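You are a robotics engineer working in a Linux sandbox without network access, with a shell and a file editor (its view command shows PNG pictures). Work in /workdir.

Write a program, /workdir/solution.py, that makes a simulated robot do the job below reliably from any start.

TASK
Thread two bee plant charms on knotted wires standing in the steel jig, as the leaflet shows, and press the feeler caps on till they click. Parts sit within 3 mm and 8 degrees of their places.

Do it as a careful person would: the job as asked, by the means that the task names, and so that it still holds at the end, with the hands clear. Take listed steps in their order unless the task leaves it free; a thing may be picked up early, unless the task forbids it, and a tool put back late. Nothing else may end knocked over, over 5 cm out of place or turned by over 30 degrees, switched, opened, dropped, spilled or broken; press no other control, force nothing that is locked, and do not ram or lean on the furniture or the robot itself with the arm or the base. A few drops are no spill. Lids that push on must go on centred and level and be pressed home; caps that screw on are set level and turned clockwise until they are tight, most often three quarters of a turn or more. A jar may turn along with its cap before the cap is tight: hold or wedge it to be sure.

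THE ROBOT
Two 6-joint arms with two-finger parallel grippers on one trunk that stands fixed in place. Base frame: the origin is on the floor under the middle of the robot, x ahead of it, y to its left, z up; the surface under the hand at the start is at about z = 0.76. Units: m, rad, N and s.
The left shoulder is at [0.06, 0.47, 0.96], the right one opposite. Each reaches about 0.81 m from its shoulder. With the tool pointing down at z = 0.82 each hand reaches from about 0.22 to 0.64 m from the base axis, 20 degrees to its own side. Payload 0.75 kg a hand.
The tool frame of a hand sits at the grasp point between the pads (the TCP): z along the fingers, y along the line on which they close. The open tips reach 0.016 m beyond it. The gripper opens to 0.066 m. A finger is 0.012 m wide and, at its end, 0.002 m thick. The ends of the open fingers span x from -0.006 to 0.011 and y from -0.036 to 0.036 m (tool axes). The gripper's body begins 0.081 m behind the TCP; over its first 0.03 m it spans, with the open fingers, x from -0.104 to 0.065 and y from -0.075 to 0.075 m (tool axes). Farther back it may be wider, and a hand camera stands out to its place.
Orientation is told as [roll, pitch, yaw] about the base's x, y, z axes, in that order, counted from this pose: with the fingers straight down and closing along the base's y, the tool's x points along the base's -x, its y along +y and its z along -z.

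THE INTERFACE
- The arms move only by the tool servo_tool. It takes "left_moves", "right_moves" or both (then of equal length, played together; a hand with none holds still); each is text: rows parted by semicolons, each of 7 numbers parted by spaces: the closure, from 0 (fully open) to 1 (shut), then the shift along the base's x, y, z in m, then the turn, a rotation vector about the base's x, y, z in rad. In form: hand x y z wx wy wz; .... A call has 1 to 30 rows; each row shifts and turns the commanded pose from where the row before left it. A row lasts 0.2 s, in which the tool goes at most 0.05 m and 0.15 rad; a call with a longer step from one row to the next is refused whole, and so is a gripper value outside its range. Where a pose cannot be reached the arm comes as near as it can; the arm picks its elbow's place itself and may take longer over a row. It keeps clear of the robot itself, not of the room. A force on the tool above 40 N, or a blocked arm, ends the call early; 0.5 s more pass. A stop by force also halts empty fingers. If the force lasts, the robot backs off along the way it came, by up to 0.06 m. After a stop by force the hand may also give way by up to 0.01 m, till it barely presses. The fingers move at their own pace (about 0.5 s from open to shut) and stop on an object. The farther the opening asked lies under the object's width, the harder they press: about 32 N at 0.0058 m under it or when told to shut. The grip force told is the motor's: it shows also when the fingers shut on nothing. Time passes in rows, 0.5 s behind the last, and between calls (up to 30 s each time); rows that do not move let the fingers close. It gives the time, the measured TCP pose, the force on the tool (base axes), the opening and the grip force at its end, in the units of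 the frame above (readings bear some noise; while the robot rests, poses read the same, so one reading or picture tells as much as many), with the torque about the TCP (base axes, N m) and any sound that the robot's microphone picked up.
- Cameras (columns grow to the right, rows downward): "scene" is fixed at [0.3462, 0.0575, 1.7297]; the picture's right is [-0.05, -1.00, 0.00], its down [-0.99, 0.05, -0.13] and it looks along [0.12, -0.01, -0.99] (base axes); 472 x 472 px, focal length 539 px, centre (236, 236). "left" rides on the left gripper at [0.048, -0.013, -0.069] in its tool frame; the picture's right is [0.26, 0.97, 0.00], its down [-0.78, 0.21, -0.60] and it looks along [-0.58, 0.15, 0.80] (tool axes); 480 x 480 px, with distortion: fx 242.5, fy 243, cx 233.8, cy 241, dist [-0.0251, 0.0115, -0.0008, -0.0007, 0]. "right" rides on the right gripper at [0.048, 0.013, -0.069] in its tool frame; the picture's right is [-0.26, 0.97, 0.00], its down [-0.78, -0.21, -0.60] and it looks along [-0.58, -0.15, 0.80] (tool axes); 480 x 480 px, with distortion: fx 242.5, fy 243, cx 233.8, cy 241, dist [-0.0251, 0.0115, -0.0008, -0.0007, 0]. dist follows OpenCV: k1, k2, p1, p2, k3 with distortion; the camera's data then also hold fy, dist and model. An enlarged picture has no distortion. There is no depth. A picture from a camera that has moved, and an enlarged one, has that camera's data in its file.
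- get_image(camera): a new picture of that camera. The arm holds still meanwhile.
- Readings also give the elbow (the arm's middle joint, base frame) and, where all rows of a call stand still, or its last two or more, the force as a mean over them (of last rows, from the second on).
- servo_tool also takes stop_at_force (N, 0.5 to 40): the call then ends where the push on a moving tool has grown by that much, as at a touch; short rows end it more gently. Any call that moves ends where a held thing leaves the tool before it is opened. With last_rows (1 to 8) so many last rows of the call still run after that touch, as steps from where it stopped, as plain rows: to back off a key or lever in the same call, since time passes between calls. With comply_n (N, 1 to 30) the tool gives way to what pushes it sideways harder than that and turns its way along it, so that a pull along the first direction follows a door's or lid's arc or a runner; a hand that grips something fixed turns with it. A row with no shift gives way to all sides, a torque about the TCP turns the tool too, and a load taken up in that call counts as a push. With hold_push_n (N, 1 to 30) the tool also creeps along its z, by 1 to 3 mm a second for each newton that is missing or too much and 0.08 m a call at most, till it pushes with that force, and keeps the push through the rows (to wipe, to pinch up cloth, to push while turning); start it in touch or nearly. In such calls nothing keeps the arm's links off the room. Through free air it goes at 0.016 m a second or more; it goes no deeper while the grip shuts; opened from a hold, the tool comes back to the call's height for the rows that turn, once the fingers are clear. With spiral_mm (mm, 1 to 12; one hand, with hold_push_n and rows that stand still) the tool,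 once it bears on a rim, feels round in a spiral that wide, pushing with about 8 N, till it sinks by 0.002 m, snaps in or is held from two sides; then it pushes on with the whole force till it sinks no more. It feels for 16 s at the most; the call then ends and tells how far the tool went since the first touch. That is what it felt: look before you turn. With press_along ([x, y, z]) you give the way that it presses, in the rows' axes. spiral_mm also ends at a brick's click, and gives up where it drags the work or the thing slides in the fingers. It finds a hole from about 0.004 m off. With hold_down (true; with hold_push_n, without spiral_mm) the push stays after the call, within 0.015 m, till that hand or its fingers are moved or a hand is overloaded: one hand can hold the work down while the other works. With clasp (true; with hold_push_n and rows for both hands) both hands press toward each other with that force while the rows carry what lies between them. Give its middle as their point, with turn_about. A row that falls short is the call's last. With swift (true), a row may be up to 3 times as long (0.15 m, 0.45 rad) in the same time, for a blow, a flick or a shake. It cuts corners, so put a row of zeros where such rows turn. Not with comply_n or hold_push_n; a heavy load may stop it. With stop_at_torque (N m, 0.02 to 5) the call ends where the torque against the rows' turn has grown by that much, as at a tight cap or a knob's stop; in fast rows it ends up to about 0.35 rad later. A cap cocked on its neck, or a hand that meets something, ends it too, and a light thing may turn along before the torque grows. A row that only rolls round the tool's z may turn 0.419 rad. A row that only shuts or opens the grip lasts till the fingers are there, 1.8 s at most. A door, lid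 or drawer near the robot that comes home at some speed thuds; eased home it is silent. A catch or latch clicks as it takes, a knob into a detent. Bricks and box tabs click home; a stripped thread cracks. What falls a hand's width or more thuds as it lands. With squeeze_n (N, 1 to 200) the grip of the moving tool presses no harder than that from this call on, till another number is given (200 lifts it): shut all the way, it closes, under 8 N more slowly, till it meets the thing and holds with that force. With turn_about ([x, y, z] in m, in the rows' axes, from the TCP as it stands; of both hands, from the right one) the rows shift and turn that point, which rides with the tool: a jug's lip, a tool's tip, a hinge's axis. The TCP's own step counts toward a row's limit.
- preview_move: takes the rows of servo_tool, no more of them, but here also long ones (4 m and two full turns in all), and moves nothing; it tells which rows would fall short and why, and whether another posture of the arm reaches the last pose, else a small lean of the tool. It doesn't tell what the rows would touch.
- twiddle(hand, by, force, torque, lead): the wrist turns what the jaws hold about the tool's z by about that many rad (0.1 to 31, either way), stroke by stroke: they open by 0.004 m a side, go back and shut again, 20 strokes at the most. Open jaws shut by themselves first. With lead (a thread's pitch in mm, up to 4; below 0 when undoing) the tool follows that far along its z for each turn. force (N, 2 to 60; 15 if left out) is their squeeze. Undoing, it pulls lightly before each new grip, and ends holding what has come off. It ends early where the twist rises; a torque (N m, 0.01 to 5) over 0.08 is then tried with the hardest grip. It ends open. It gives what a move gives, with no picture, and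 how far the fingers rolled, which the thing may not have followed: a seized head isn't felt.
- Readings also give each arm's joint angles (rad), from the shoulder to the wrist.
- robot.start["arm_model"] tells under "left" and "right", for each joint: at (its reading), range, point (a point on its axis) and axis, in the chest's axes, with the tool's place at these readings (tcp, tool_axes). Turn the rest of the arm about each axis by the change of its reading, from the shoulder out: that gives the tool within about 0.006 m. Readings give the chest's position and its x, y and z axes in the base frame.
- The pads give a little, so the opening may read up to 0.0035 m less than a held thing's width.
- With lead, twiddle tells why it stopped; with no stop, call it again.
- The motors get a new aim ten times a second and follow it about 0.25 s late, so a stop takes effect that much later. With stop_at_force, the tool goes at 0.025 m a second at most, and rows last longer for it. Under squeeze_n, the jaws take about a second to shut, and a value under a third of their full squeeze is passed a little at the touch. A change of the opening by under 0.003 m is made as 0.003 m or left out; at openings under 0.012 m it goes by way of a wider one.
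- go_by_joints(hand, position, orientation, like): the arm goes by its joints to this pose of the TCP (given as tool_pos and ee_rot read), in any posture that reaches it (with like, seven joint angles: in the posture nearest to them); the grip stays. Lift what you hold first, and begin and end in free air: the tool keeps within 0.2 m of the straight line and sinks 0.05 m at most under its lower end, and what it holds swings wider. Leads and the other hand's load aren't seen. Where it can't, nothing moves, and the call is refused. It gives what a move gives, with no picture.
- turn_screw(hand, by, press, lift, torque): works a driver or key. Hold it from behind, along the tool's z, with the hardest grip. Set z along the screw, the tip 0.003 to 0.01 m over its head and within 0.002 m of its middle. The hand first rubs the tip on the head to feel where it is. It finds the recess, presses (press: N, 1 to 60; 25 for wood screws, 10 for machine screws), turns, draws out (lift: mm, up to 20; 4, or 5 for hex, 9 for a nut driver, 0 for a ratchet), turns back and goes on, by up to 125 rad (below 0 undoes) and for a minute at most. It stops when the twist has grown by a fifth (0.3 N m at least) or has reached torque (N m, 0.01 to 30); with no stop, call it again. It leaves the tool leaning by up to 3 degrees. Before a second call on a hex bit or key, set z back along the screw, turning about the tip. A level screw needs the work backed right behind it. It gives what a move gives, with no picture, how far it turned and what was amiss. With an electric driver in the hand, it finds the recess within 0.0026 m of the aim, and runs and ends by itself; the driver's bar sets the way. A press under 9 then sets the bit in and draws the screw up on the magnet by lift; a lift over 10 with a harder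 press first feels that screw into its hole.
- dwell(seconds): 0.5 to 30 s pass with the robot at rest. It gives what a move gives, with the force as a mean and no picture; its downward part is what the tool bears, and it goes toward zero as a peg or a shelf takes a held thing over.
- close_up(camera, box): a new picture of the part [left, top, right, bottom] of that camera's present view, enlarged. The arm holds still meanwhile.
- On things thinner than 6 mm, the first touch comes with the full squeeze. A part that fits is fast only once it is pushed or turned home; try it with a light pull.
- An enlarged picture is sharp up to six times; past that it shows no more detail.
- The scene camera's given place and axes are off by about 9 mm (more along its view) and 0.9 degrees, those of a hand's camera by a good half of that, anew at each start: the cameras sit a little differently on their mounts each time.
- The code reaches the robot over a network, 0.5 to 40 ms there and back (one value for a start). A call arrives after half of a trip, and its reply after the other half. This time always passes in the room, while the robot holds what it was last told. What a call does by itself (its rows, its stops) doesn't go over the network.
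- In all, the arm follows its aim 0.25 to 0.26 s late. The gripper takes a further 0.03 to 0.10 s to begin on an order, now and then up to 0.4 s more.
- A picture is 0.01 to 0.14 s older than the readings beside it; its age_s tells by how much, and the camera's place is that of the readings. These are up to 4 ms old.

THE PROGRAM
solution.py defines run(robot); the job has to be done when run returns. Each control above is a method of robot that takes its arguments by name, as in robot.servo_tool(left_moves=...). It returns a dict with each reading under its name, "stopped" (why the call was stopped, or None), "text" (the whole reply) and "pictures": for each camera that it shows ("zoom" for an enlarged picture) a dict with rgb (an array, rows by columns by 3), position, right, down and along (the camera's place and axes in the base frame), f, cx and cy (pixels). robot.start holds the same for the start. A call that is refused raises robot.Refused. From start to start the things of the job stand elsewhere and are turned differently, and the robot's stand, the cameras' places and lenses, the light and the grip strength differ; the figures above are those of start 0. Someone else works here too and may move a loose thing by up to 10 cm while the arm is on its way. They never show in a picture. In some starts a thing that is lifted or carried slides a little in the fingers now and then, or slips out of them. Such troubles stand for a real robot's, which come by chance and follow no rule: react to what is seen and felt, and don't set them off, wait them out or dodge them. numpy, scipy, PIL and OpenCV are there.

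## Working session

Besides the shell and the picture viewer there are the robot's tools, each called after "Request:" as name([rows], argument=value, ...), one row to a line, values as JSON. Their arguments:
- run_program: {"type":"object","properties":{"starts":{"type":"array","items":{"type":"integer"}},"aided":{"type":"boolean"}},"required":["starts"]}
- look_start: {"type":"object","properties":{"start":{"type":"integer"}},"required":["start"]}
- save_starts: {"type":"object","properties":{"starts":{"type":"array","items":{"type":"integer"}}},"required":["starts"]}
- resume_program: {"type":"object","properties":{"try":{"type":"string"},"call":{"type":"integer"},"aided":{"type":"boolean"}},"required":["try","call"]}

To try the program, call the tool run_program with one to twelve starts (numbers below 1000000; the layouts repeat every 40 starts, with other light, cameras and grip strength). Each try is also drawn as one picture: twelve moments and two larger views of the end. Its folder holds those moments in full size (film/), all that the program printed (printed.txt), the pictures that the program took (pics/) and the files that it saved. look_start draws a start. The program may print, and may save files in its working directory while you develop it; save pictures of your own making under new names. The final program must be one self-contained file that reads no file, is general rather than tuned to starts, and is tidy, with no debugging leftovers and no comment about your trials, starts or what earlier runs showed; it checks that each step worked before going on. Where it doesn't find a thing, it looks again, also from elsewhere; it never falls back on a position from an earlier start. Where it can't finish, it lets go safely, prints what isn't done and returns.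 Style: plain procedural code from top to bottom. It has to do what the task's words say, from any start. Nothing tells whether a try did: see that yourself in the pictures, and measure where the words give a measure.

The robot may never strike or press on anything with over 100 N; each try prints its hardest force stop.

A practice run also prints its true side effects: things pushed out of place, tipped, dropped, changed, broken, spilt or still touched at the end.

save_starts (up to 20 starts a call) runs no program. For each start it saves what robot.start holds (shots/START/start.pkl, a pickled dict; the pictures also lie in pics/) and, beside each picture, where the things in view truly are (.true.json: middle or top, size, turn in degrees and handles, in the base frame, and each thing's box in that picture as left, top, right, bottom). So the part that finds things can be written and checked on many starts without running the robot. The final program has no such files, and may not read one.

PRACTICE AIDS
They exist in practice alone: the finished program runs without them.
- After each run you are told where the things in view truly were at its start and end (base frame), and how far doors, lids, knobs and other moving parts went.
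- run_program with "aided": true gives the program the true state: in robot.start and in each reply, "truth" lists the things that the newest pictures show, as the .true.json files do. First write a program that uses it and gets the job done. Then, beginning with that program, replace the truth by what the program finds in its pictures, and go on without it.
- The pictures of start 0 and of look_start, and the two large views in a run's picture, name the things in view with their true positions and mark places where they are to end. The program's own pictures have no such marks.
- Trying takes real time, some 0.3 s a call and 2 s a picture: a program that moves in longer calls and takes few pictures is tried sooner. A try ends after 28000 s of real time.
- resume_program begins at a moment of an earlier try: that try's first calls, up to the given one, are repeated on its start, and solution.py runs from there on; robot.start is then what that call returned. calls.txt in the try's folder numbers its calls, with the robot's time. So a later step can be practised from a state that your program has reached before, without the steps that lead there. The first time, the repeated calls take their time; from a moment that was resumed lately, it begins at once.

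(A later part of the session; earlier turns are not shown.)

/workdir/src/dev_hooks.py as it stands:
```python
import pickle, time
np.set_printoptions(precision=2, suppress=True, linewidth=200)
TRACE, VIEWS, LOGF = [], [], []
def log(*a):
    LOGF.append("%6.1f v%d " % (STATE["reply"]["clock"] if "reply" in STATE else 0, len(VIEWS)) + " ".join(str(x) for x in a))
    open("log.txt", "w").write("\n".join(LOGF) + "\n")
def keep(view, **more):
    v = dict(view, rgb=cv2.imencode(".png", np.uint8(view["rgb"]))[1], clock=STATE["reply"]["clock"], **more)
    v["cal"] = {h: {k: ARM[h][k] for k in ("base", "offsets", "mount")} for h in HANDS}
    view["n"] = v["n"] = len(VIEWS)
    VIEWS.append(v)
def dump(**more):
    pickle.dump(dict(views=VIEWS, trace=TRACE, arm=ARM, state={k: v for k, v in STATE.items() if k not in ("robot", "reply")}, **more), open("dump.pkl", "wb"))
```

View /workdir/dev/m.png

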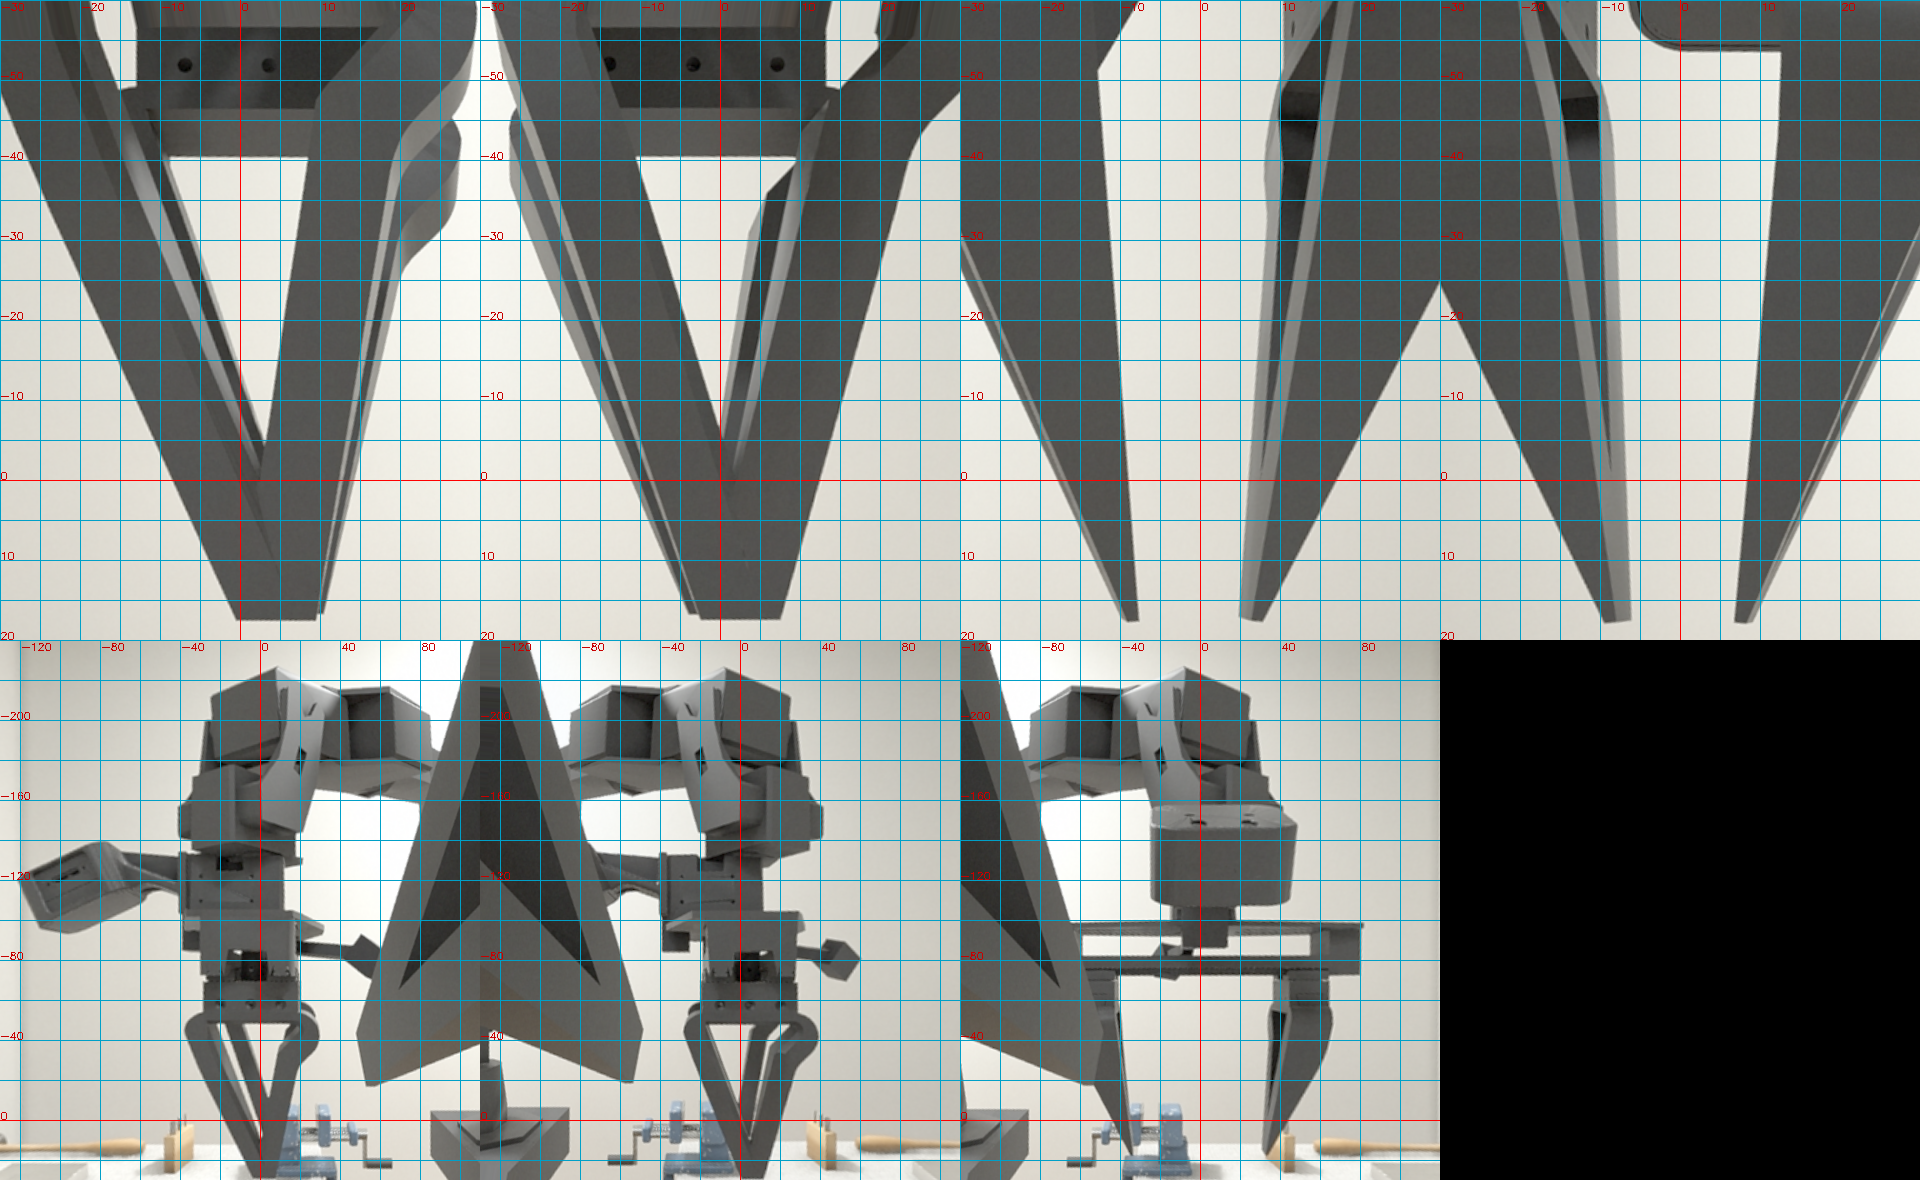

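```bash
cd /workdir && ls -la . src dev && cat build.sh && cat src/10_base.py
```

```text
.:
total 76
drwxr-xr-x  9 agent agent  4096 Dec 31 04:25 .
drwxr-xr-x 22 root  root   4096 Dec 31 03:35 ..
drwxr-xr-x  2 agent agent  4096 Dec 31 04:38 __pycache__
-rwxr-xr-x  1 agent agent   432 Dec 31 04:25 build.sh
drwxr-xr-x  2 agent agent  4096 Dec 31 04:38 dev
drwxr-xr-x  2 agent agent  4096 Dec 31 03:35 pics
drwxr-xr-x 21 agent agent  4096 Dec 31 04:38 runs
drwxr-xr-x 22 agent agent  4096 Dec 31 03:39 shots
-rw-r--r--  1 agent agent 33239 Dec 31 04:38 solution.py
drwxr-xr-x  2 agent agent  4096 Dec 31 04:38 src
drwxr-xr-x  3 agent agent  4096 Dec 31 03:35 start0

dev:
total 133936
drwxr-xr-x 2 agent agent      4096 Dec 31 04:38 .
drwxr-xr-x 9 agent agent      4096 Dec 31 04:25 ..
-rw-r--r-- 1 agent agent       786 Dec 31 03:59 a10.py
-rw-r--r-- 1 agent agent       613 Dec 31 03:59 a11.py
-rw-r--r-- 1 agent agent       656 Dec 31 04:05 a12.py
-rw-r--r-- 1 agent agent      1221 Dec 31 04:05 a13.py
-rw-r--r-- 1 agent agent       339 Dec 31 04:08 a14.py
-rw-r--r-- 1 agent agent       336 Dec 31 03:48 a3.py
-rw-r--r-- 1 agent agent       531 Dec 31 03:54 a4.py
-rw-r--r-- 1 agent agent      1687 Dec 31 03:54 a5.py
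-rw-r--r-- 1 agent agent      2369 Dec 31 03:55 a6.py
-rw-r--r-- 1 agent agent       955 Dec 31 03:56 a7.py
-rw-r--r-- 1 agent agent      2028 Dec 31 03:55 a8.py
-rw-r--r-- 1 agent agent      2092 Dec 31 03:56 a9.py
-rw-r--r-- 1 agent agent       651 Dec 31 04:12 b1.py
-rw-r--r-- 1 agent agent      1979 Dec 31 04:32 b10.py
-rw-r--r-- 1 agent agent      1131 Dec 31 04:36 b11.py
-rw-r--r-- 1 agent agent      1394 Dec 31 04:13 b2.py
-rw-r--r-- 1 agent agent       599 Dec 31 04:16 b3.py
-rw-r--r-- 1 agent agent       652 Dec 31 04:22 b4.py
-rw-r--r-- 1 agent agent       821 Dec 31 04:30 b5.py
-rw-r--r-- 1 agent agent       783 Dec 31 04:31 b6.py
-rw-r--r-- 1 agent agent      1436 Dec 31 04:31 b7.py
-rw-r--r-- 1 agent agent      1279 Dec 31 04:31 b8.py
-rw-r--r-- 1 agent agent      1386 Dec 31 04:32 b9.py
-rw-r--r-- 1 agent agent      2231 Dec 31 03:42 base0.py
-rw-r--r-- 1 agent agent      1509 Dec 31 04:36 dv.py
-rw-r--r-- 1 agent agent       535 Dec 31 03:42 e1.py
-rw-r--r-- 1 agent agent      1773 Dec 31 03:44 e2.py
-rw-r--r-- 1 agent agent       987 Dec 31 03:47 e3.py
-rw-r--r-- 1 agent agent      1622 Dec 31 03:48 e4.py
-rw-r--r-- 1 agent agent       655 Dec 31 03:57 e5.py
-rw-r--r-- 1 agent agent      1191 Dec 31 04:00 e6.py
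-rw-r--r-- 1 agent agent       885 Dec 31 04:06 e7.py
-rw-r--r-- 1 agent agent      1007 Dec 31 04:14 e8.py
-rw-r--r-- 1 agent agent       805 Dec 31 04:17 e9.py
-rw-r--r-- 1 agent agent       710 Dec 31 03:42 kin0.py
-rw-r--r-- 1 agent agent      2013 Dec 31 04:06 kin1.py
-rw-r--r-- 1 agent agent    316718 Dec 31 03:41 leaf_l.png
-rw-r--r-- 1 agent agent    306374 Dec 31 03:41 leaf_r.png
-rw-r--r-- 1 agent agent     30466 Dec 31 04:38 lib.py
-rw-r--r-- 1 agent agent      4244 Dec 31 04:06 lib0.py
-rw-r--r-- 1 agent agent   2327592 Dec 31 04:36 m.png
-rw-r--r-- 1 agent agent       382 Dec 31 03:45 mont.py
-rw-r--r-- 1 agent agent      1008 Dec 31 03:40 ov.py
-rw-r--r-- 1 agent agent   3645769 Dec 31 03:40 ov0.png
-rw-r--r-- 1 agent agent   3841160 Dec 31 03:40 ov1.png
-rw-r--r-- 1 agent agent       930 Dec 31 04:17 plot.py
-rw-r--r-- 1 agent agent 126470180 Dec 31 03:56 pnp.pkl
-rw-r--r-- 1 agent agent      3661 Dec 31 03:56 v0.py
-rw-r--r-- 1 agent agent      1222 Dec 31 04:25 x1.py
-rw-r--r-- 1 agent agent       762 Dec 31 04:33 x2.py
-rw-r--r-- 1 agent agent      1901 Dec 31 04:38 x3.py
-rw-r--r-- 1 agent agent       872 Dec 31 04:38 xh.py

src:
total 44
drwxr-xr-x 2 agent agent  4096 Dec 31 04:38 .
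drwxr-xr-x 9 agent agent  4096 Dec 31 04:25 ..
-rw-r--r-- 1 agent agent 11101 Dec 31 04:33 10_base.py
-rw-r--r-- 1 agent agent  6996 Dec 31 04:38 15_room.py
-rw-r--r-- 1 agent agent 11603 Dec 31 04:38 20_camera.py
-rw-r--r-- 1 agent agent   766 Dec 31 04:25 dev_hooks.py
#!/bin/bash
# build.sh exp.py : dev build with hooks ; build.sh : dev build of whole ; build.sh final : stripped
cd /workdir
if [ "$1" = final ]; then cat src/[0-9]*.py | grep -v '#DEV$' > solution.py
elif [ -n "$1" ]; then cat src/[0-9]*.py src/dev_hooks.py "$@" > solution.py
else cat src/[0-9]*.py src/dev_hooks.py src/dev_run.py > solution.py; fi
cat src/[0-9]*.py src/dev_hooks.py > dev/lib.py
python -m py_compile solution.py
"""Threads two bee charms on the wires of the jig and presses their caps on.

Lengths are in mm, angles in rad unless a name or comment says degrees. The world frame
lies on the table under the middle of the pin board: x away from the robot, y along the
board, z up. Poses are 4 x 4 matrices.
"""
import cv2
import numpy as np
from scipy.ndimage import map_coordinates
from scipy.spatial.transform import Rotation

HANDS = ("left", "right")
SIDE = {"left": 1, "right": -1}
OTHER = {"left": "right", "right": "left"}
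UP = np.array([0.0, 0.0, 1.0])
RNG = np.random.default_rng(0)

# What is known of the robot and the bench; run() fills it.
STATE = {}
ARM = {}


# ---------------------------------------------------------------- geometry

def unit(v):
    v = np.asarray(v, float)
    return v / (np.linalg.norm(v, axis=-1, keepdims=True) + 1e-12)


def length(v):
    return np.linalg.norm(v, axis=-1)


def frame(rotation=np.eye(3), place=(0, 0, 0)):
    rotation, place = np.asarray(rotation, float), np.asarray(place, float)
    pose = np.zeros(np.broadcast_shapes(rotation.shape[:-2], place.shape[:-1]) + (4, 4))
    pose[..., :3, :3], pose[..., :3, 3], pose[..., 3, 3] = rotation, place, 1
    return pose


def shift(place):
    return frame(np.eye(3), place)


def spin(axis, angle):
    """Turn about the x, y or z axis (0, 1, 2)."""
    angle = np.asarray(angle, float)
    pose = np.tile(np.eye(4), angle.shape + (1, 1))
    a, b = (axis + 1) % 3, (axis + 2) % 3
    pose[..., a, a] = pose[..., b, b] = np.cos(angle)
    pose[..., b, a], pose[..., a, b] = np.sin(angle), -np.sin(angle)
    return pose


def inverse(pose):
    back = np.swapaxes(pose[..., :3, :3], -1, -2)
    return frame(back, -(back @ pose[..., :3, 3:])[..., 0])


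def carry(pose, points):
    """Points given in a pose's frame, in the frame around it."""
    points = np.asarray(points, float)
    if points.ndim == 1:
        return pose[..., :3, :3] @ points + pose[..., :3, 3]
    return points @ np.swapaxes(pose[..., :3, :3], -1, -2) + pose[..., None, :3, 3]


def nudged(pose, twist):
    """The pose turned about its own origin by twist[:3] and shifted by twist[3:]."""
    return frame(Rotation.from_rotvec(twist[:3]).as_matrix() @ pose[:3, :3], pose[:3, 3] + twist[3:])


def twist_between(start, end):
    turn = Rotation.from_matrix(end[:3, :3] @ start[:3, :3].T).as_rotvec()
    return np.r_[turn, end[:3, 3] - start[:3, 3]]


def pointing(place, heading, lean, roll=0):
    """Tool pose with the fingers leaning from straight down toward a heading (degrees)."""
    heading, lean, roll = np.radians(heading), np.radians(lean), np.radians(roll)
    return shift(place) @ spin(2, heading) @ spin(1, np.pi - lean) @ spin(2, roll)


# ---------------------------------------------------------------- kinematics

SHOULDER = np.array([60.0, 470.0, 960.0])
UPPER_ARM = np.array([59.55, 0.0, 300.0])
FOREARM, WRIST = 300.0, 199.8
# The elbow stays bent and the wrist keeps to one side of its straight position.
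JOINT_LOW = np.array([-3.0, -1.7, 0.45, -2.95, 0.3, -2.95])
JOINT_HIGH = np.array([3.0, 1.17, 2.9, 2.95, 2.1, 2.95])
# Half the play of each joint: how far its aim can run ahead before friction lets it follow.
PLAY = np.array([3.6, 15.5, 7.5, 3.0, 3.6, 3.0]) * 1e-3


def links(hand, joints):
    """Poses of the elbow, the wrist and the tool in the robot's base frame, by the drawing."""
    q, side = np.moveaxis(np.asarray(joints, float), -1, 0), SIDE[hand]
    elbow = shift(SHOULDER * [1, side, 1]) @ spin(2, -side * q[0]) @ spin(1, q[1]) @ shift(UPPER_ARM) @ spin(1, q[2])
    wrist = elbow @ shift(FOREARM * UP) @ spin(2, -side * q[3]) @ spin(1, q[4])
    return elbow, wrist, wrist @ spin(2, -side * q[5]) @ shift(WRIST * UP)


def solve_joints(hand, tool):
    """The inverse of links(); NaN where the wrist is out of reach."""
    side, upper = SIDE[hand], length(UPPER_ARM)
    wrist = carry(tool, -WRIST * UP) - SHOULDER * [1, side, 1]
    heading = np.arctan2(wrist[..., 1], wrist[..., 0])
    cosine = (length(wrist) ** 2 - upper ** 2 - FOREARM ** 2) / (2 * upper * FOREARM)
    bend = np.arccos(np.where(np.abs(cosine) < 1, cosine, np.nan))
    crank = np.arctan2(UPPER_ARM[0], UPPER_ARM[2])
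    lift = (np.arctan2(length(wrist[..., :2]), wrist[..., 2]) - crank
            - np.arctan2(FOREARM * np.sin(bend), upper + FOREARM * cosine))
    m = spin(1, -lift - bend - crank) @ spin(2, -heading) @ tool
    return np.stack([-side * heading, lift, bend + crank, -side * np.arctan2(m[..., 1, 2], m[..., 0, 2]),
                     np.arccos(np.clip(m[..., 2, 2], -1, 1)), -side * np.arctan2(m[..., 2, 1], -m[..., 2, 0])], -1)


def jacobian(hand, joints):
    """Turn and shift of the tool (rows) for each joint (columns), in the base frame."""
    tools = links(hand, joints + np.vstack([np.zeros(6), np.eye(6) * 1e-6]))[2]
    return np.array([twist_between(tools[0], moved) for moved in tools[1:]]).T / 1e-6


def tool_pose(hand, joints=None):
    """Where the tool truly is in the world at these joint readings (default: now)."""
    arm = ARM[hand]
    return arm["base"] @ links(hand, (arm["joints"] if joints is None else joints) + arm["offsets"])[2]


def joints_for(hand, tool):
    """Joint readings that put the tool at a world pose; NaN where there are none in range."""
    joints = solve_joints(hand, inverse(ARM[hand]["base"]) @ tool) - ARM[hand]["offsets"]
    return np.where(((joints > JOINT_LOW) & (joints < JOINT_HIGH)).all(-1, keepdims=True), joints, np.nan)


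def sag(hand, joints):
    """How far each joint hangs beyond its aim under the arm's weight, and its play there."""
    wrist = links(hand, joints)[1][..., :2, 3] - SHOULDER[:2] * [1, SIDE[hand]]
    load = length(wrist)[..., None] / 510 * np.eye(6)[1] + (1 - np.eye(6)[1])
    return np.array([0, 19.0, 9.0, 0, 0, 0]) * 1e-3 * load, PLAY * load


# ---------------------------------------------------------------- moving the arms

def take_readings(reply):
    """Merges the joint and tool readings of a reply, and keeps each aim within its joint's play."""
    STATE["reply"] = reply
    for hand in HANDS:
        arm = ARM[hand]
        joints = np.delete(np.array(reply[hand + "_joint angles"], float), 2)
        read = frame(Rotation.from_euler("xyz", reply[hand + "_ee_rot"]).as_matrix(),
                     np.array(reply[hand + "_tool_pos"]) * 1e3) @ spin(1, np.pi)
        weight = np.repeat([0.53 / 0.8, 0.53e-3 / 0.12], 3)
        rows = np.vstack([jacobian(hand, joints) * weight[:, None], np.eye(6)])
        gap = twist_between(links(hand, joints)[2], read) * weight
        arm["joints"] = joints + np.linalg.lstsq(rows, np.r_[gap, np.zeros(6)], rcond=None)[0]
        arm["opening"] = reply[hand + "_opening"] * 1e3
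        hang, play = sag(hand, arm["joints"])
        rest = arm["joints"] - hang
        arm["aim"] = arm.get("aim", rest)
        if not arm["pressing"]:
            arm["aim"] = rest + np.clip(arm["aim"] - rest, -play, play)


def send_rows(hand, twists, **options):
    """Plays rows of turns and shifts (base frame). False if the robot stopped them."""
    for first in range(0, len(twists), 30):
        text = ";".join("%.4f %.6f %.6f %.6f %.6f %.6f %.6f" % (ARM[hand]["closure"], *row[3:] / 1e3, *row[:3])
                        for row in twists[first:first + 30])
        reply = STATE["robot"].servo_tool(**{hand + "_moves": text}, **options)
        if reply["stopped"]:
            break
    take_readings(reply)
    TRACE.append((hand, np.array(twists).sum(0), ARM[hand]["aim"], ARM[hand]["joints"], reply["clock"], reply["stopped"], reply[hand + "_force"], ARM[hand]["opening"], reply[hand + "_finger_force"]))  #DEV
    if reply["stopped"]: log("STOPPED", hand, reply["stopped"])  #DEV
    return not reply["stopped"]


def follow(hand, corners, pace=30.0):
    """Runs along straight lines in joint space, aiming past sag and play. Pace is in mm a row."""
    arm, path = ARM[hand], [ARM[hand]["joints"]]
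    for corner in corners:
        tools = links(hand, np.linspace(path[-1], corner, 9))[2]
        steps = np.array([twist_between(a, b) for a, b in zip(tools, tools[1:])])
        count = 8 * max(length(steps[:, :3]).max() / 0.1, length(steps[:, 3:]).max() / pace,
                        np.abs(corner - path[-1]).max() / 8 / 0.15)
        path += list(np.linspace(path[-1], corner, int(count) + 2)[1:])
    path = np.array(path)
    hang, play = sag(hand, path[1:])
    aims = np.vstack([arm["aim"], path[1:] - hang + play * np.tanh(np.diff(path, axis=0) / 5e-4)])
    tools = links(hand, aims)[2]
    rows = [twist_between(a, b) for a, b in zip(tools, tools[1:])]
    parts = [int(max(length(row[3:]) / 48, length(row[:3]) / 0.145)) + 1 for row in rows]
    arm["aim"] = aims[-1]
    return send_rows(hand, [row / n for row, n in zip(rows, parts) for _ in range(n)] + [np.zeros(6)])


def step_to(hand, tip, goal, weights=(1, 1, 0.6)):
    """One pure shift of the aim that brings a tool point toward a world goal.

    Turns are taken in coarse jumps, so fine moves only shift. The shift is chosen by trying many
    against the joints' play and the scatter of the motors' aims.
    """
    arm, before = ARM[hand], ARM[hand]["joints"]
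    hang, play = sag(hand, before)
    per_shift = np.linalg.inv(jacobian(hand, arm["aim"]))[:, 3:].T
    places = carry(tool_pose(hand, before + np.vstack([np.zeros(6), np.eye(6) * 1e-6])), tip)
    per_joint, wanted = (places[1:] - places[0]) / 1e-6, goal - places[0]
    scatter = RNG.normal(0, 0.5, (8, 1, 3)) @ per_shift + RNG.normal(0, 0.8e-3, (8, 1, 6))
    slacks = arm["aim"] + hang - before + np.vstack([scatter, -scatter])
    best = arm["base"][:3, :3].T @ wanted
    for spread, count in ((6.0, 1200), (2.0, 300), (0.7, 200), (0.3, 100)):
        shifts = best + np.vstack([np.zeros(3), RNG.normal(0, spread, (count, 3))])
        ahead = slacks + shifts @ per_shift
        miss = ((ahead - np.clip(ahead, -play, play)) @ per_joint - wanted) * weights
        best = shifts[((miss ** 2).sum(-1).mean(0) + 0.0005 * length(shifts) ** 2).argmin()]
    arm["aim"] = arm["aim"] + best @ per_shift
    count = int(length(best) / 5) + 1
    done = send_rows(hand, [np.r_[0, 0, 0, best / count]] * count + [np.zeros(6)])
    if not arm["pressing"]:
        moved = arm["joints"] - before
        arm["aim"] += 0.4 * (np.abs(moved) > 1.2e-3) * (arm["joints"] - hang + np.sign(moved) * play - arm["aim"])
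    return done


def glide(hand, tip, goal, stride=5.0, within=0.4, tries=8):
    """Brings a tool point to a world goal along a straight line, by the readings. Returns the miss."""
    start = carry(tool_pose(hand), tip)
    count = int(length(goal - start) / stride) + 1
    for point in list(np.linspace(start, goal, count + 1)[1:]) + [goal] * tries:
        if length(goal - carry(tool_pose(hand), tip)) < within or not step_to(hand, tip, point):
            break
    return length(goal - carry(tool_pose(hand), tip))


def set_fingers(hand, opening, squeeze=200):
    ARM[hand]["closure"] = float(np.clip(1 - opening / 66, 0, 1))
    send_rows(hand, [np.zeros(6)] * 2, squeeze_n=squeeze)
```

```bash
cd /workdir && cat src/15_room.py src/20_camera.py src/dev_hooks.py
```

```text
# ---------------------------------------------------------------- the hand's shape, obstacles and paths

TIP = 16.0  # the fingers end this far beyond the tool's origin
BOARD, BLOCKS, BLOCK_TOP = np.array([85.0, 200.0]), np.array([[54.0, 95.0], [54.0, -95.0]]), 34.0
PEGS = [(x, y * side) for x, y in ((2, 90), (2, 130), (2, 172), (54, 158), (-50, 105), (-50, 155)) for side in (1, -1)]
PARK = (-190, 330, 270)


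def finger_section(depth, opening):
    """Limits in x and the inner and outer y of a finger at a depth behind its end."""
    inner = opening / 2 - 0.4 + 0.077 * depth
    return (max(-1.5 - 0.41 * depth, -32), 8.5 + 0.24 * depth + 6 * (depth > 55),
            inner, inner + min(1.5 + 0.45 * depth, 26))


def hand_balls(hand, opening):
    """The hand as balls (x, y, z, radius) in the tool frame, with more margin farther from the tips."""
    balls = []
    for depth in (0.7, 3.5, 7, 11.5, 17, 25, 35, 47, 60, 74):
        low, high, inner, outer = finger_section(depth, opening)
        radius = (outer - inner) / 2
        for x in np.linspace(low + radius, high - radius, 4 if depth < 10 else 3):
            balls += [(x, side * (inner + radius), TIP - depth, radius + 0.06 * depth) for side in (1, -1)]
    balls += [(x, y, -88, 27) for x in (-12, 12) for y in (-58, -29, 0, 29, 58)]
    balls += [(*(ARM[hand]["mount"][:3, 3] + [3, 0, -11]), 18), (32, -13 * SIDE[hand], -84, 12)]
    balls += [(-10, 0, -125, 40), (-10, 0, -160, 40), (0, 0, -200, 42), (-55, 0, -120, 22), (-95, 10, -116, 36), (-95, -10, -116, 36)]
    return np.array(balls, float)


def arm_balls(hand, joints, opening, load=None):
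    """Centres in the world and radii of the balls of a hand, its forearm and what it holds."""
    balls = hand_balls(hand, opening)
    balls = balls if load is None else np.vstack([load, balls])
    elbow, wrist, tool = (ARM[hand]["base"] @ link for link in links(hand, joints + ARM[hand]["offsets"]))
    forearm = carry(elbow, np.outer([0, 60, 120, 180, 235], UP))
    return np.concatenate([carry(tool, balls[:, :3]), forearm], -2), np.r_[balls[:, 3], [36.0] * 5]


def boxes(centres, halves=0.0, radii=0.0):
    """Obstacles are rounded boxes: centre, half sizes, radius."""
    centres = np.reshape(centres, (-1, 3))
    return np.hstack([centres, np.broadcast_to(halves, centres.shape), np.broadcast_to(radii, len(centres))[:, None]])


def bench():
    """The fixed things."""
    return np.vstack([
        boxes([0, 0, -50], [1000, 1000, 50]), boxes([0, 0, 0], [*BOARD, MAT_TOP]),
        boxes([*JIG_MIDDLE, 0], [*JIG, JIG_TOP]), boxes([[*block, 0] for block in BLOCKS], [11, 11, BLOCK_TOP]),
        boxes([[*peg, 11] for peg in PEGS], 0, 5), boxes([[*peg, 15] for peg in PEGS], [0, 0, 5], 1),
        boxes([400, 0, 0], [195, 1000, 270]), boxes([[0, 700, 0], [0, -700, 0]], [1000, 310, 110])])


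def obstacles(hand, without=()):
    """Everything that a hand must keep clear of, but for the named things."""
    other = OTHER[hand]
    centres, radii = arm_balls(other, ARM[other]["joints"], ARM[other]["opening"])
    stout = (radii > 6) | (np.arange(len(radii)) % 4 == 0)
    found = [bench(), boxes(centres[stout], 0, radii[stout] + 8)]
    found += [thing_boxes(thing) for thing in STATE["things"] if all(thing is not skip for skip in without)]
    return np.vstack(found)


def gaps(centres, radii, things):
    """Free distance from each ball to the nearest obstacle."""
    flat = np.float32(centres).reshape(-1, 3)
    low, high = flat.min(0) - radii.max() - 30, flat.max(0) + radii.max() + 30
    reach = things[:, 3:6] + things[:, 6:]
    nearest = np.full(len(flat), 30 + radii.max(), np.float32)
    for thing in np.float32(things[((things[:, :3] + reach > low) & (things[:, :3] - reach < high)).all(1)]):
        outside = np.abs(flat - thing[:3]) - thing[3:6]
        beyond = np.maximum(outside, 0)
        distance = np.sqrt(np.einsum("ij,ij->i", beyond, beyond))
        if thing[3:6].all():
            distance += np.minimum(np.maximum(np.maximum(outside[:, 0], outside[:, 1]), outside[:, 2]), 0)
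        np.minimum(nearest, distance - thing[6], out=nearest)
    return np.minimum(nearest.reshape(centres.shape[:-1]) - radii, 30)


def clearance(hand, joints, opening, things, load=None):
    """Least free distance of the arm in each posture, also between its wrist box and its own forearm."""
    centres, radii = arm_balls(hand, joints, opening, load)
    own = length(centres[..., -7:-5, None, :] - centres[..., None, -5:, :]).min((-1, -2)) - 62
    return np.minimum(gaps(centres, radii, things).min(-1), np.where(own < 0, own, 30))


def travel(hand, goal, margin=12.0):
    """Goes to a posture by a free way, lifting over things if need be. False if there is none."""
    arm, held = ARM[hand], ARM[hand]["held"]
    start, things = arm["joints"], obstacles(hand, [held])
    load = None if held is None else load_balls(held["kind"], held["grip"])
    ends = clearance(hand, np.array([start, goal]), arm["opening"], things, load) - 1.5
    raised = [lift * np.eye(6)[1] for lift in (0, 0.05, 0.12, 0.22, 0.35)]
    ways = [[start - a, goal - b] for a in raised for b in raised]
    ways.sort(key=lambda way: -way[0][1] - way[1][1])
    for _ in range(150):
        middle = (start + goal) / 2 + RNG.normal(0, [0.25, 0.2, 0.25, 0.4, 0.3, 0.4]) - raised[4]
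        ways.append([start - raised[RNG.integers(5)], np.clip(middle, JOINT_LOW, JOINT_HIGH), goal - raised[RNG.integers(5)]])
    for way in ways:
        corners = [start] + way + [goal]
        path = np.vstack([np.linspace(a, b, int(np.abs(b - a) @ [70, 70, 50, 20, 25, 12]) + 2)
                          for a, b in zip(corners, corners[1:])])
        tips = tool_pose(hand, path)[:, :3, 3]
        needed = np.minimum(ends[0] + 0.15 * length(tips - tips[0]), ends[1] + 0.15 * length(tips - tips[-1]))
        needed = np.minimum(needed, margin)
        if all((clearance(hand, path[first::5], arm["opening"], things, load) >= needed[first::5]).all()
               for first in (0, 2, 4, 1, 3)):
            return follow(hand, [b for a, b in zip(corners, corners[1:]) if np.abs(b - a).max() > 1e-6] or [goal])
    log("no way for", hand, ends)  #DEV
    return False


def park(hand):
    goal = joints_for(hand, pointing(np.multiply(PARK, [1, SIDE[hand], 1]), 0, 0))
    return np.abs(goal - ARM[hand]["joints"]).max() < 0.05 or travel(hand, goal)


def straight(hand, goal, pace=10.0):
    """Takes the tool along a straight line to a pose, or as far along it as the arm reaches."""
    start = tool_pose(hand)
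    twist = twist_between(start, goal)
    count = int(length(twist[3:]) / 15 + length(twist[:3]) / 0.1) + 1
    poses = np.array([nudged(start, twist * share) for share in np.linspace(0, 1, count + 1)[1:]])
    corners = solve_joints(hand, inverse(ARM[hand]["base"]) @ poses) - ARM[hand]["offsets"]
    corners = corners[np.cumsum(np.isnan(corners[:, 0])) == 0]
    return len(corners) > 0 and follow(hand, corners, pace) and len(corners) == count


# ---------------------------------------------------------------- pictures

def camera_frame(picture):
    left, _, right = np.linalg.svd(np.array([picture["right"], picture["down"], picture["along"]]).T)
    return frame(left @ right, np.array(picture["position"]) * 1e3)


def make_view(picture, pose):
    return dict(rgb=np.asarray(picture["rgb"], np.float32), pose=pose, f=picture["f"],
                centre=np.array([picture["cx"], picture["cy"]]) - 0.5)


def camera_pose(camera):
    return STATE["scene"] if camera == "scene" else tool_pose(camera) @ ARM[camera]["mount"]


def project(view, points):
    local = carry(inverse(view["pose"]), points)
    return local[..., :2] / np.maximum(local[..., 2:], 1) * view["f"] + view["centre"]


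def rays(view, pixels):
    """World directions through pixels, scaled to a depth of one."""
    flat = (np.asarray(pixels, float) - view["centre"]) / view["f"]
    return np.concatenate([flat, np.ones_like(flat[..., :1])], -1) @ view["pose"][:3, :3].T


def look(camera, at=None, span=60.0):
    """An undistorted picture: the whole view, or about span mm across around a world point."""
    whole = STATE["robot"].start["pictures"][camera]
    size, pose = whole["rgb"].shape[0], camera_pose(camera)
    middle, half = np.full(2, size / 2), size / 2
    if at is not None:
        local = carry(inverse(pose), at)
        half = np.clip(span / 2 / max(local[2], 1) * whole["f"], size / 12, size / 2)
        middle = np.clip(project(make_view(whole, pose), at), half, size - half)
    box = [float(edge) for edge in np.r_[middle - half, middle + half]]
    view = make_view(STATE["robot"].close_up(camera=camera, box=box)["pictures"]["zoom"], pose)
    view["camera"] = camera
    view["arms"] = {hand: (ARM[hand]["joints"], ARM[hand]["opening"]) for hand in HANDS}
    keep(view)  #DEV
    return view


def sample(image, pixels):
    """Interpolates a grey or colour image; the border goes on outside it."""
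    flat = np.float32(pixels).reshape(-1, pixels.shape[-2] if pixels.ndim > 2 else 1, 2)
    values = cv2.remap(image, flat, None, cv2.INTER_LINEAR, borderMode=cv2.BORDER_REPLICATE)
    return values.reshape(pixels.shape[:-1] + image.shape[2:])


def in_picture(view, pixels, border=3):
    return ((pixels > border) & (pixels < len(view["rgb"]) - 1 - border)).all(-1)


def peak(scores, places):
    """Place and height of the highest score in each row, between the samples."""
    index, row = scores[:, 1:-1].argmax(1) + 1, np.arange(len(scores))
    before, top, after = scores[row, index - 1], scores[row, index], scores[row, index + 1]
    bend = np.clip((before - after) / (2 * (before - 2 * top + after) - 1e-9), -1, 1)
    return places[index] + bend * (places[1] - places[0]), top


def pixel_slopes(view, points, normals):
    """How many pixels each point moves along its picture normal for 1 mm along each world axis."""
    local = carry(inverse(view["pose"]), points)
    inward = -(normals * local[:, :2]).sum(1, keepdims=True) / local[:, 2:]
    return np.hstack([normals, inward]) @ view["pose"][:3, :3].T * view["f"] / local[:, 2:]


# ---------------------------------------------------------------- the board, and calibration on it

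MAT, MAT_TOP = np.array([79.0, 194.0]), 10.1
JIG_MIDDLE, JIG, JIG_TOP = np.array([10.0, 0.0]), np.array([24.0, 55.0]), 38.0
TABLE_HEIGHT = 760.0
# Tool places and attitudes (heading, lean, roll) for the left hand; the right hand mirrors them.
CALIBRATION_POSES = (
    (-130, 90, 250, -10, 0, 0), (-120, 130, 190, -5, 35, 0), (-150, 40, 180, -20, 15, 35), (-40, 190, 185, -85, 30, -10),
    (-110, 220, 200, -60, -10, -30), (20, 120, 230, -50, 35, 130), (10, 90, 230, -35, 35, -130), (-60, 60, 190, -50, 25, 10))


def blueness(view):
    return cv2.GaussianBlur(view["rgb"][..., 2] - view["rgb"][..., 0], (0, 0), 0.7)


def find_board(pictures):
    """Rough pose of the board in the base frame, from its blue mat."""
    grid = np.stack(np.meshgrid(np.arange(200, 850, 5.0), np.arange(-500, 500, 5.0), [TABLE_HEIGHT + MAT_TOP]), -1)[:, :, 0]
    votes = np.zeros(grid.shape[:2], np.float32)
    for camera, picture in pictures.items():
        view = make_view(picture, camera_frame(picture))
        pixels = project(view, grid)
        blue, bright = sample(blueness(view), pixels) > 25, sample(view["rgb"].max(2), pixels) > 70
        votes += np.where(blue, 1, -0.5 * bright) * in_picture(view, pixels) * (1 if camera == "scene" else 0.3)
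    best = (-np.inf, None)
    for yaw in np.radians(np.arange(-40, 41, 2)):
        local = np.abs(carry(spin(2, -yaw), grid[:91, :91] - grid[45, 45])[..., :2]) - MAT
        mat = np.where(local.max(-1) < 0, 1, -1.0 * (local.max(-1) < 25)).astype(np.float32)
        fit = cv2.filter2D(votes, -1, mat, borderType=cv2.BORDER_CONSTANT)
        if fit.max() > best[0]:
            place = grid[np.unravel_index(fit.argmax(), fit.shape)]
            best = (fit.max(), shift(place - MAT_TOP * UP) @ spin(2, yaw))
    return best[1]


def board_edges():
    """Points on the edges of the mat and of the jig's top: place, direction, way to the blue side, on the mat."""
    rows = []
    for middle, half, height, way in ((0, MAT, MAT_TOP, -1), (JIG_MIDDLE, JIG, JIG_TOP, 1)):
        for across in (0, 1):
            out, along = np.eye(3)[across], np.eye(3)[1 - across]
            for side in (-1, 1):
                for run in np.arange(2, 2 * half[1 - across], 4.5) - half[1 - across]:
                    place = np.r_[middle + np.zeros(2), height] + out * side * half[across] + along * run
                    rows.append(np.r_[place, along, out * side * way, way < 0])
    rows = np.array(rows)
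    return rows[:, :3], rows[:, 3:6], rows[:, 6:9], rows[:, 9] > 0


def rising_edge(image, usable, pixels, normals, reach):
    places = np.arange(-reach - 1.5, reach + 1.6, 0.5)
    line = pixels[:, None] + places[:, None] * normals[:, None]
    values = sample(image, line)
    rise = (values[:, 4:] - values[:, :-4]) * (in_picture(dict(rgb=image), line) & (sample(usable, line) > 0.9))[:, 2:-2]
    return peak(rise, places[2:-2])


def fit_board(view, reaches):
    """Camera pose from the board's edges, with its covariance; None if too little of them shows."""
    view, start = dict(view), view["pose"]
    points, along, to_blue, on_mat = board_edges()
    blue, not_red = blueness(view), cv2.GaussianBlur(-view["rgb"][..., 0], (0, 0), 0.5)
    dark = (cv2.GaussianBlur(view["rgb"].max(2), (0, 0), 1) < 62) & (blue < 12)
    usable = 1 - cv2.dilate(np.float32(dark), np.ones((7, 7)))
    for reach in reaches:
        pixels = project(view, points)
        normals = unit(project(view, points + along * 0.1) - pixels)[:, ::-1] * [-1, 1]
        normals *= np.sign(((project(view, points + to_blue * 0.1) - pixels) * normals).sum(1))[:, None]
        gap, rise = rising_edge(blue, usable, pixels, normals, reach)
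        good = (rise > np.where(on_mat, 35, 14)) & (on_mat | (reach < 15))
        good &= carry(inverse(view["pose"]), points)[:, 2] > 20
        if reach <= 3:
            sharper, rise = rising_edge(not_red, usable, pixels, normals, reach)
            good, gap = good & (rise > 10) & (np.abs(sharper - gap) < 1.2), sharper
        if good.sum() < 40:
            return None
        seen, normals = (pixels + gap[:, None] * normals)[good], normals[good]
        for slack in (3, 3, 1, 1, 1, 1):
            miss = ((seen - project(view, points[good])) * normals).sum(1)
            slopes = pixel_slopes(view, points[good], normals)
            rows = -np.hstack([np.cross(points[good] - view["pose"][:3, 3], slopes), slopes])
            scale = max(0.4, 0.15 * reach) * slack
            weight = 1 / (1 + (miss / scale) ** 2) ** 2
            prior = np.diag(np.repeat([0.08, 15.0], 3) ** -2) * scale ** 2 * (10 if reach > 5 else 0.1)
            normal = rows.T @ (rows * weight[:, None]) + prior
            pull = rows.T @ (weight * miss) - prior @ twist_between(start, view["pose"])
            view["pose"] = nudged(view["pose"], np.linalg.solve(normal, pull))
    fitting = np.abs(miss) < 0.8
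    if fitting.sum() < 40 or fitting.mean() < 0.7:
        return None
    return view["pose"], np.linalg.inv(normal) * 0.8 ** 2


def calibrate(hand, sightings, drawn_base, drawn_mount):
    """Fits joint offsets, the arm's base and the camera's mount to (joints, camera pose, covariance) sightings."""
    spread = np.r_[0.03, 0.03, 0.03, 0.05, 0.05, 0.08, 0.01, 0.01, 0.04, 20, 20, 6, 0.008, 0.008, 0.008, 5, 5, 5]
    floor = np.diag(np.repeat([1.5e-3, 0.4], 3) ** 2)
    whiten = [np.linalg.inv(np.linalg.cholesky(covariance + floor)) for _, _, covariance in sightings]
    joints = np.array([sighting[0] for sighting in sightings])
    shoulder = shift(SHOULDER * [1, SIDE[hand], 1])

    def misses(scaled):
        values = scaled * spread
        ARM[hand].update(offsets=values[:6], mount=nudged(drawn_mount, values[12:]),
                         base=nudged(drawn_base @ shoulder, values[6:12]) @ inverse(shoulder))
        cameras = tool_pose(hand, joints) @ ARM[hand]["mount"]
        return np.array([w @ twist_between(camera, seen[1]) for w, camera, seen in zip(whiten, cameras, sightings)])

    scaled, trust = np.zeros(18), np.ones((len(sightings), 1))
    for _ in range(6):
        miss = misses(scaled)
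        rows = np.array([((misses(scaled + step) - miss) * trust).ravel() for step in np.eye(18) * 1e-4]).T / 1e-4
        scaled -= np.linalg.solve(rows.T @ rows + np.eye(18), rows.T @ (miss * trust).ravel() + scaled)
        trust = 1 / np.sqrt(1 + (length(misses(scaled))[:, None] / 5) ** 2)
    return length(misses(scaled))


def calibrate_arm(hand):
    """Looks at the board from several postures and fits the arm's true geometry. Returns the views."""
    side, drawn = SIDE[hand], (ARM[hand]["base"], ARM[hand]["mount"])
    views, sightings = [], []
    for x, y, z, heading, lean, roll in CALIBRATION_POSES:
        joints = joints_for(hand, pointing((x, y * side, z), heading * side, lean, roll * side))
        if np.isnan(joints[0]) or not travel(hand, joints):
            log("calibration pose left out", hand, x, y, z)  #DEV
            continue
        views.append(look(hand))
        fit = fit_board(views[-1], (30, 20, 12, 6, 3, 2) if len(sightings) < 4 else (12, 6, 3, 2))
        if fit:
            sightings.append((ARM[hand]["joints"], *fit))
            calibrate(hand, sightings, *drawn)
    sightings = []
    for view in views:
        view["pose"] = tool_pose(hand, view["arms"][hand][0]) @ ARM[hand]["mount"]
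        fit = fit_board(view, (12, 6, 3, 2))
        if fit:
            sightings.append((view["arms"][hand][0], *fit))
            view["pose"] = fit[0]
    miss = calibrate(hand, sightings, *drawn) if sightings else np.zeros(0)
    log("calibrated", hand, len(views), miss.round(1), (ARM[hand]["offsets"] * 1e3).round(0), twist_between(drawn[1], ARM[hand]["mount"]) * [1e3, 1e3, 1e3, 1, 1, 1])  #DEV
    return views if (miss < 8).sum() >= 4 else None


def wake(robot):
    """Takes the first readings and a first guess at where the board and the cameras are."""
    STATE.clear()
    STATE.update(robot=robot, things=[])
    pictures = robot.start["pictures"]
    base = inverse(find_board(pictures))
    for hand in HANDS:
        ARM[hand] = dict(base=base, offsets=np.zeros(6), closure=0.0, pressing=False, held=None)
    take_readings(robot.start)
    for hand in HANDS:
        ARM[hand]["mount"] = inverse(links(hand, ARM[hand]["joints"])[2]) @ camera_frame(pictures[hand])
    STATE["scene"] = base @ camera_frame(pictures["scene"])


import pickle, time
np.set_printoptions(precision=2, suppress=True, linewidth=200)
TRACE, VIEWS, LOGF = [], [], []
def log(*a):
    LOGF.append("%6.1f v%d " % (STATE["reply"]["clock"] if "reply" in STATE else 0, len(VIEWS)) + " ".join(str(x) for x in a))
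    open("log.txt", "w").write("\n".join(LOGF) + "\n")
def keep(view, **more):
    v = dict(view, rgb=cv2.imencode(".png", np.uint8(view["rgb"]))[1], clock=STATE["reply"]["clock"], **more)
    v["cal"] = {h: {k: ARM[h][k] for k in ("base", "offsets", "mount")} for h in HANDS}
    view["n"] = v["n"] = len(VIEWS)
    VIEWS.append(v)
def dump(**more):
    pickle.dump(dict(views=VIEWS, trace=TRACE, arm=ARM, state={k: v for k, v in STATE.items() if k not in ("robot", "reply")}, **more), open("dump.pkl", "wb"))
```

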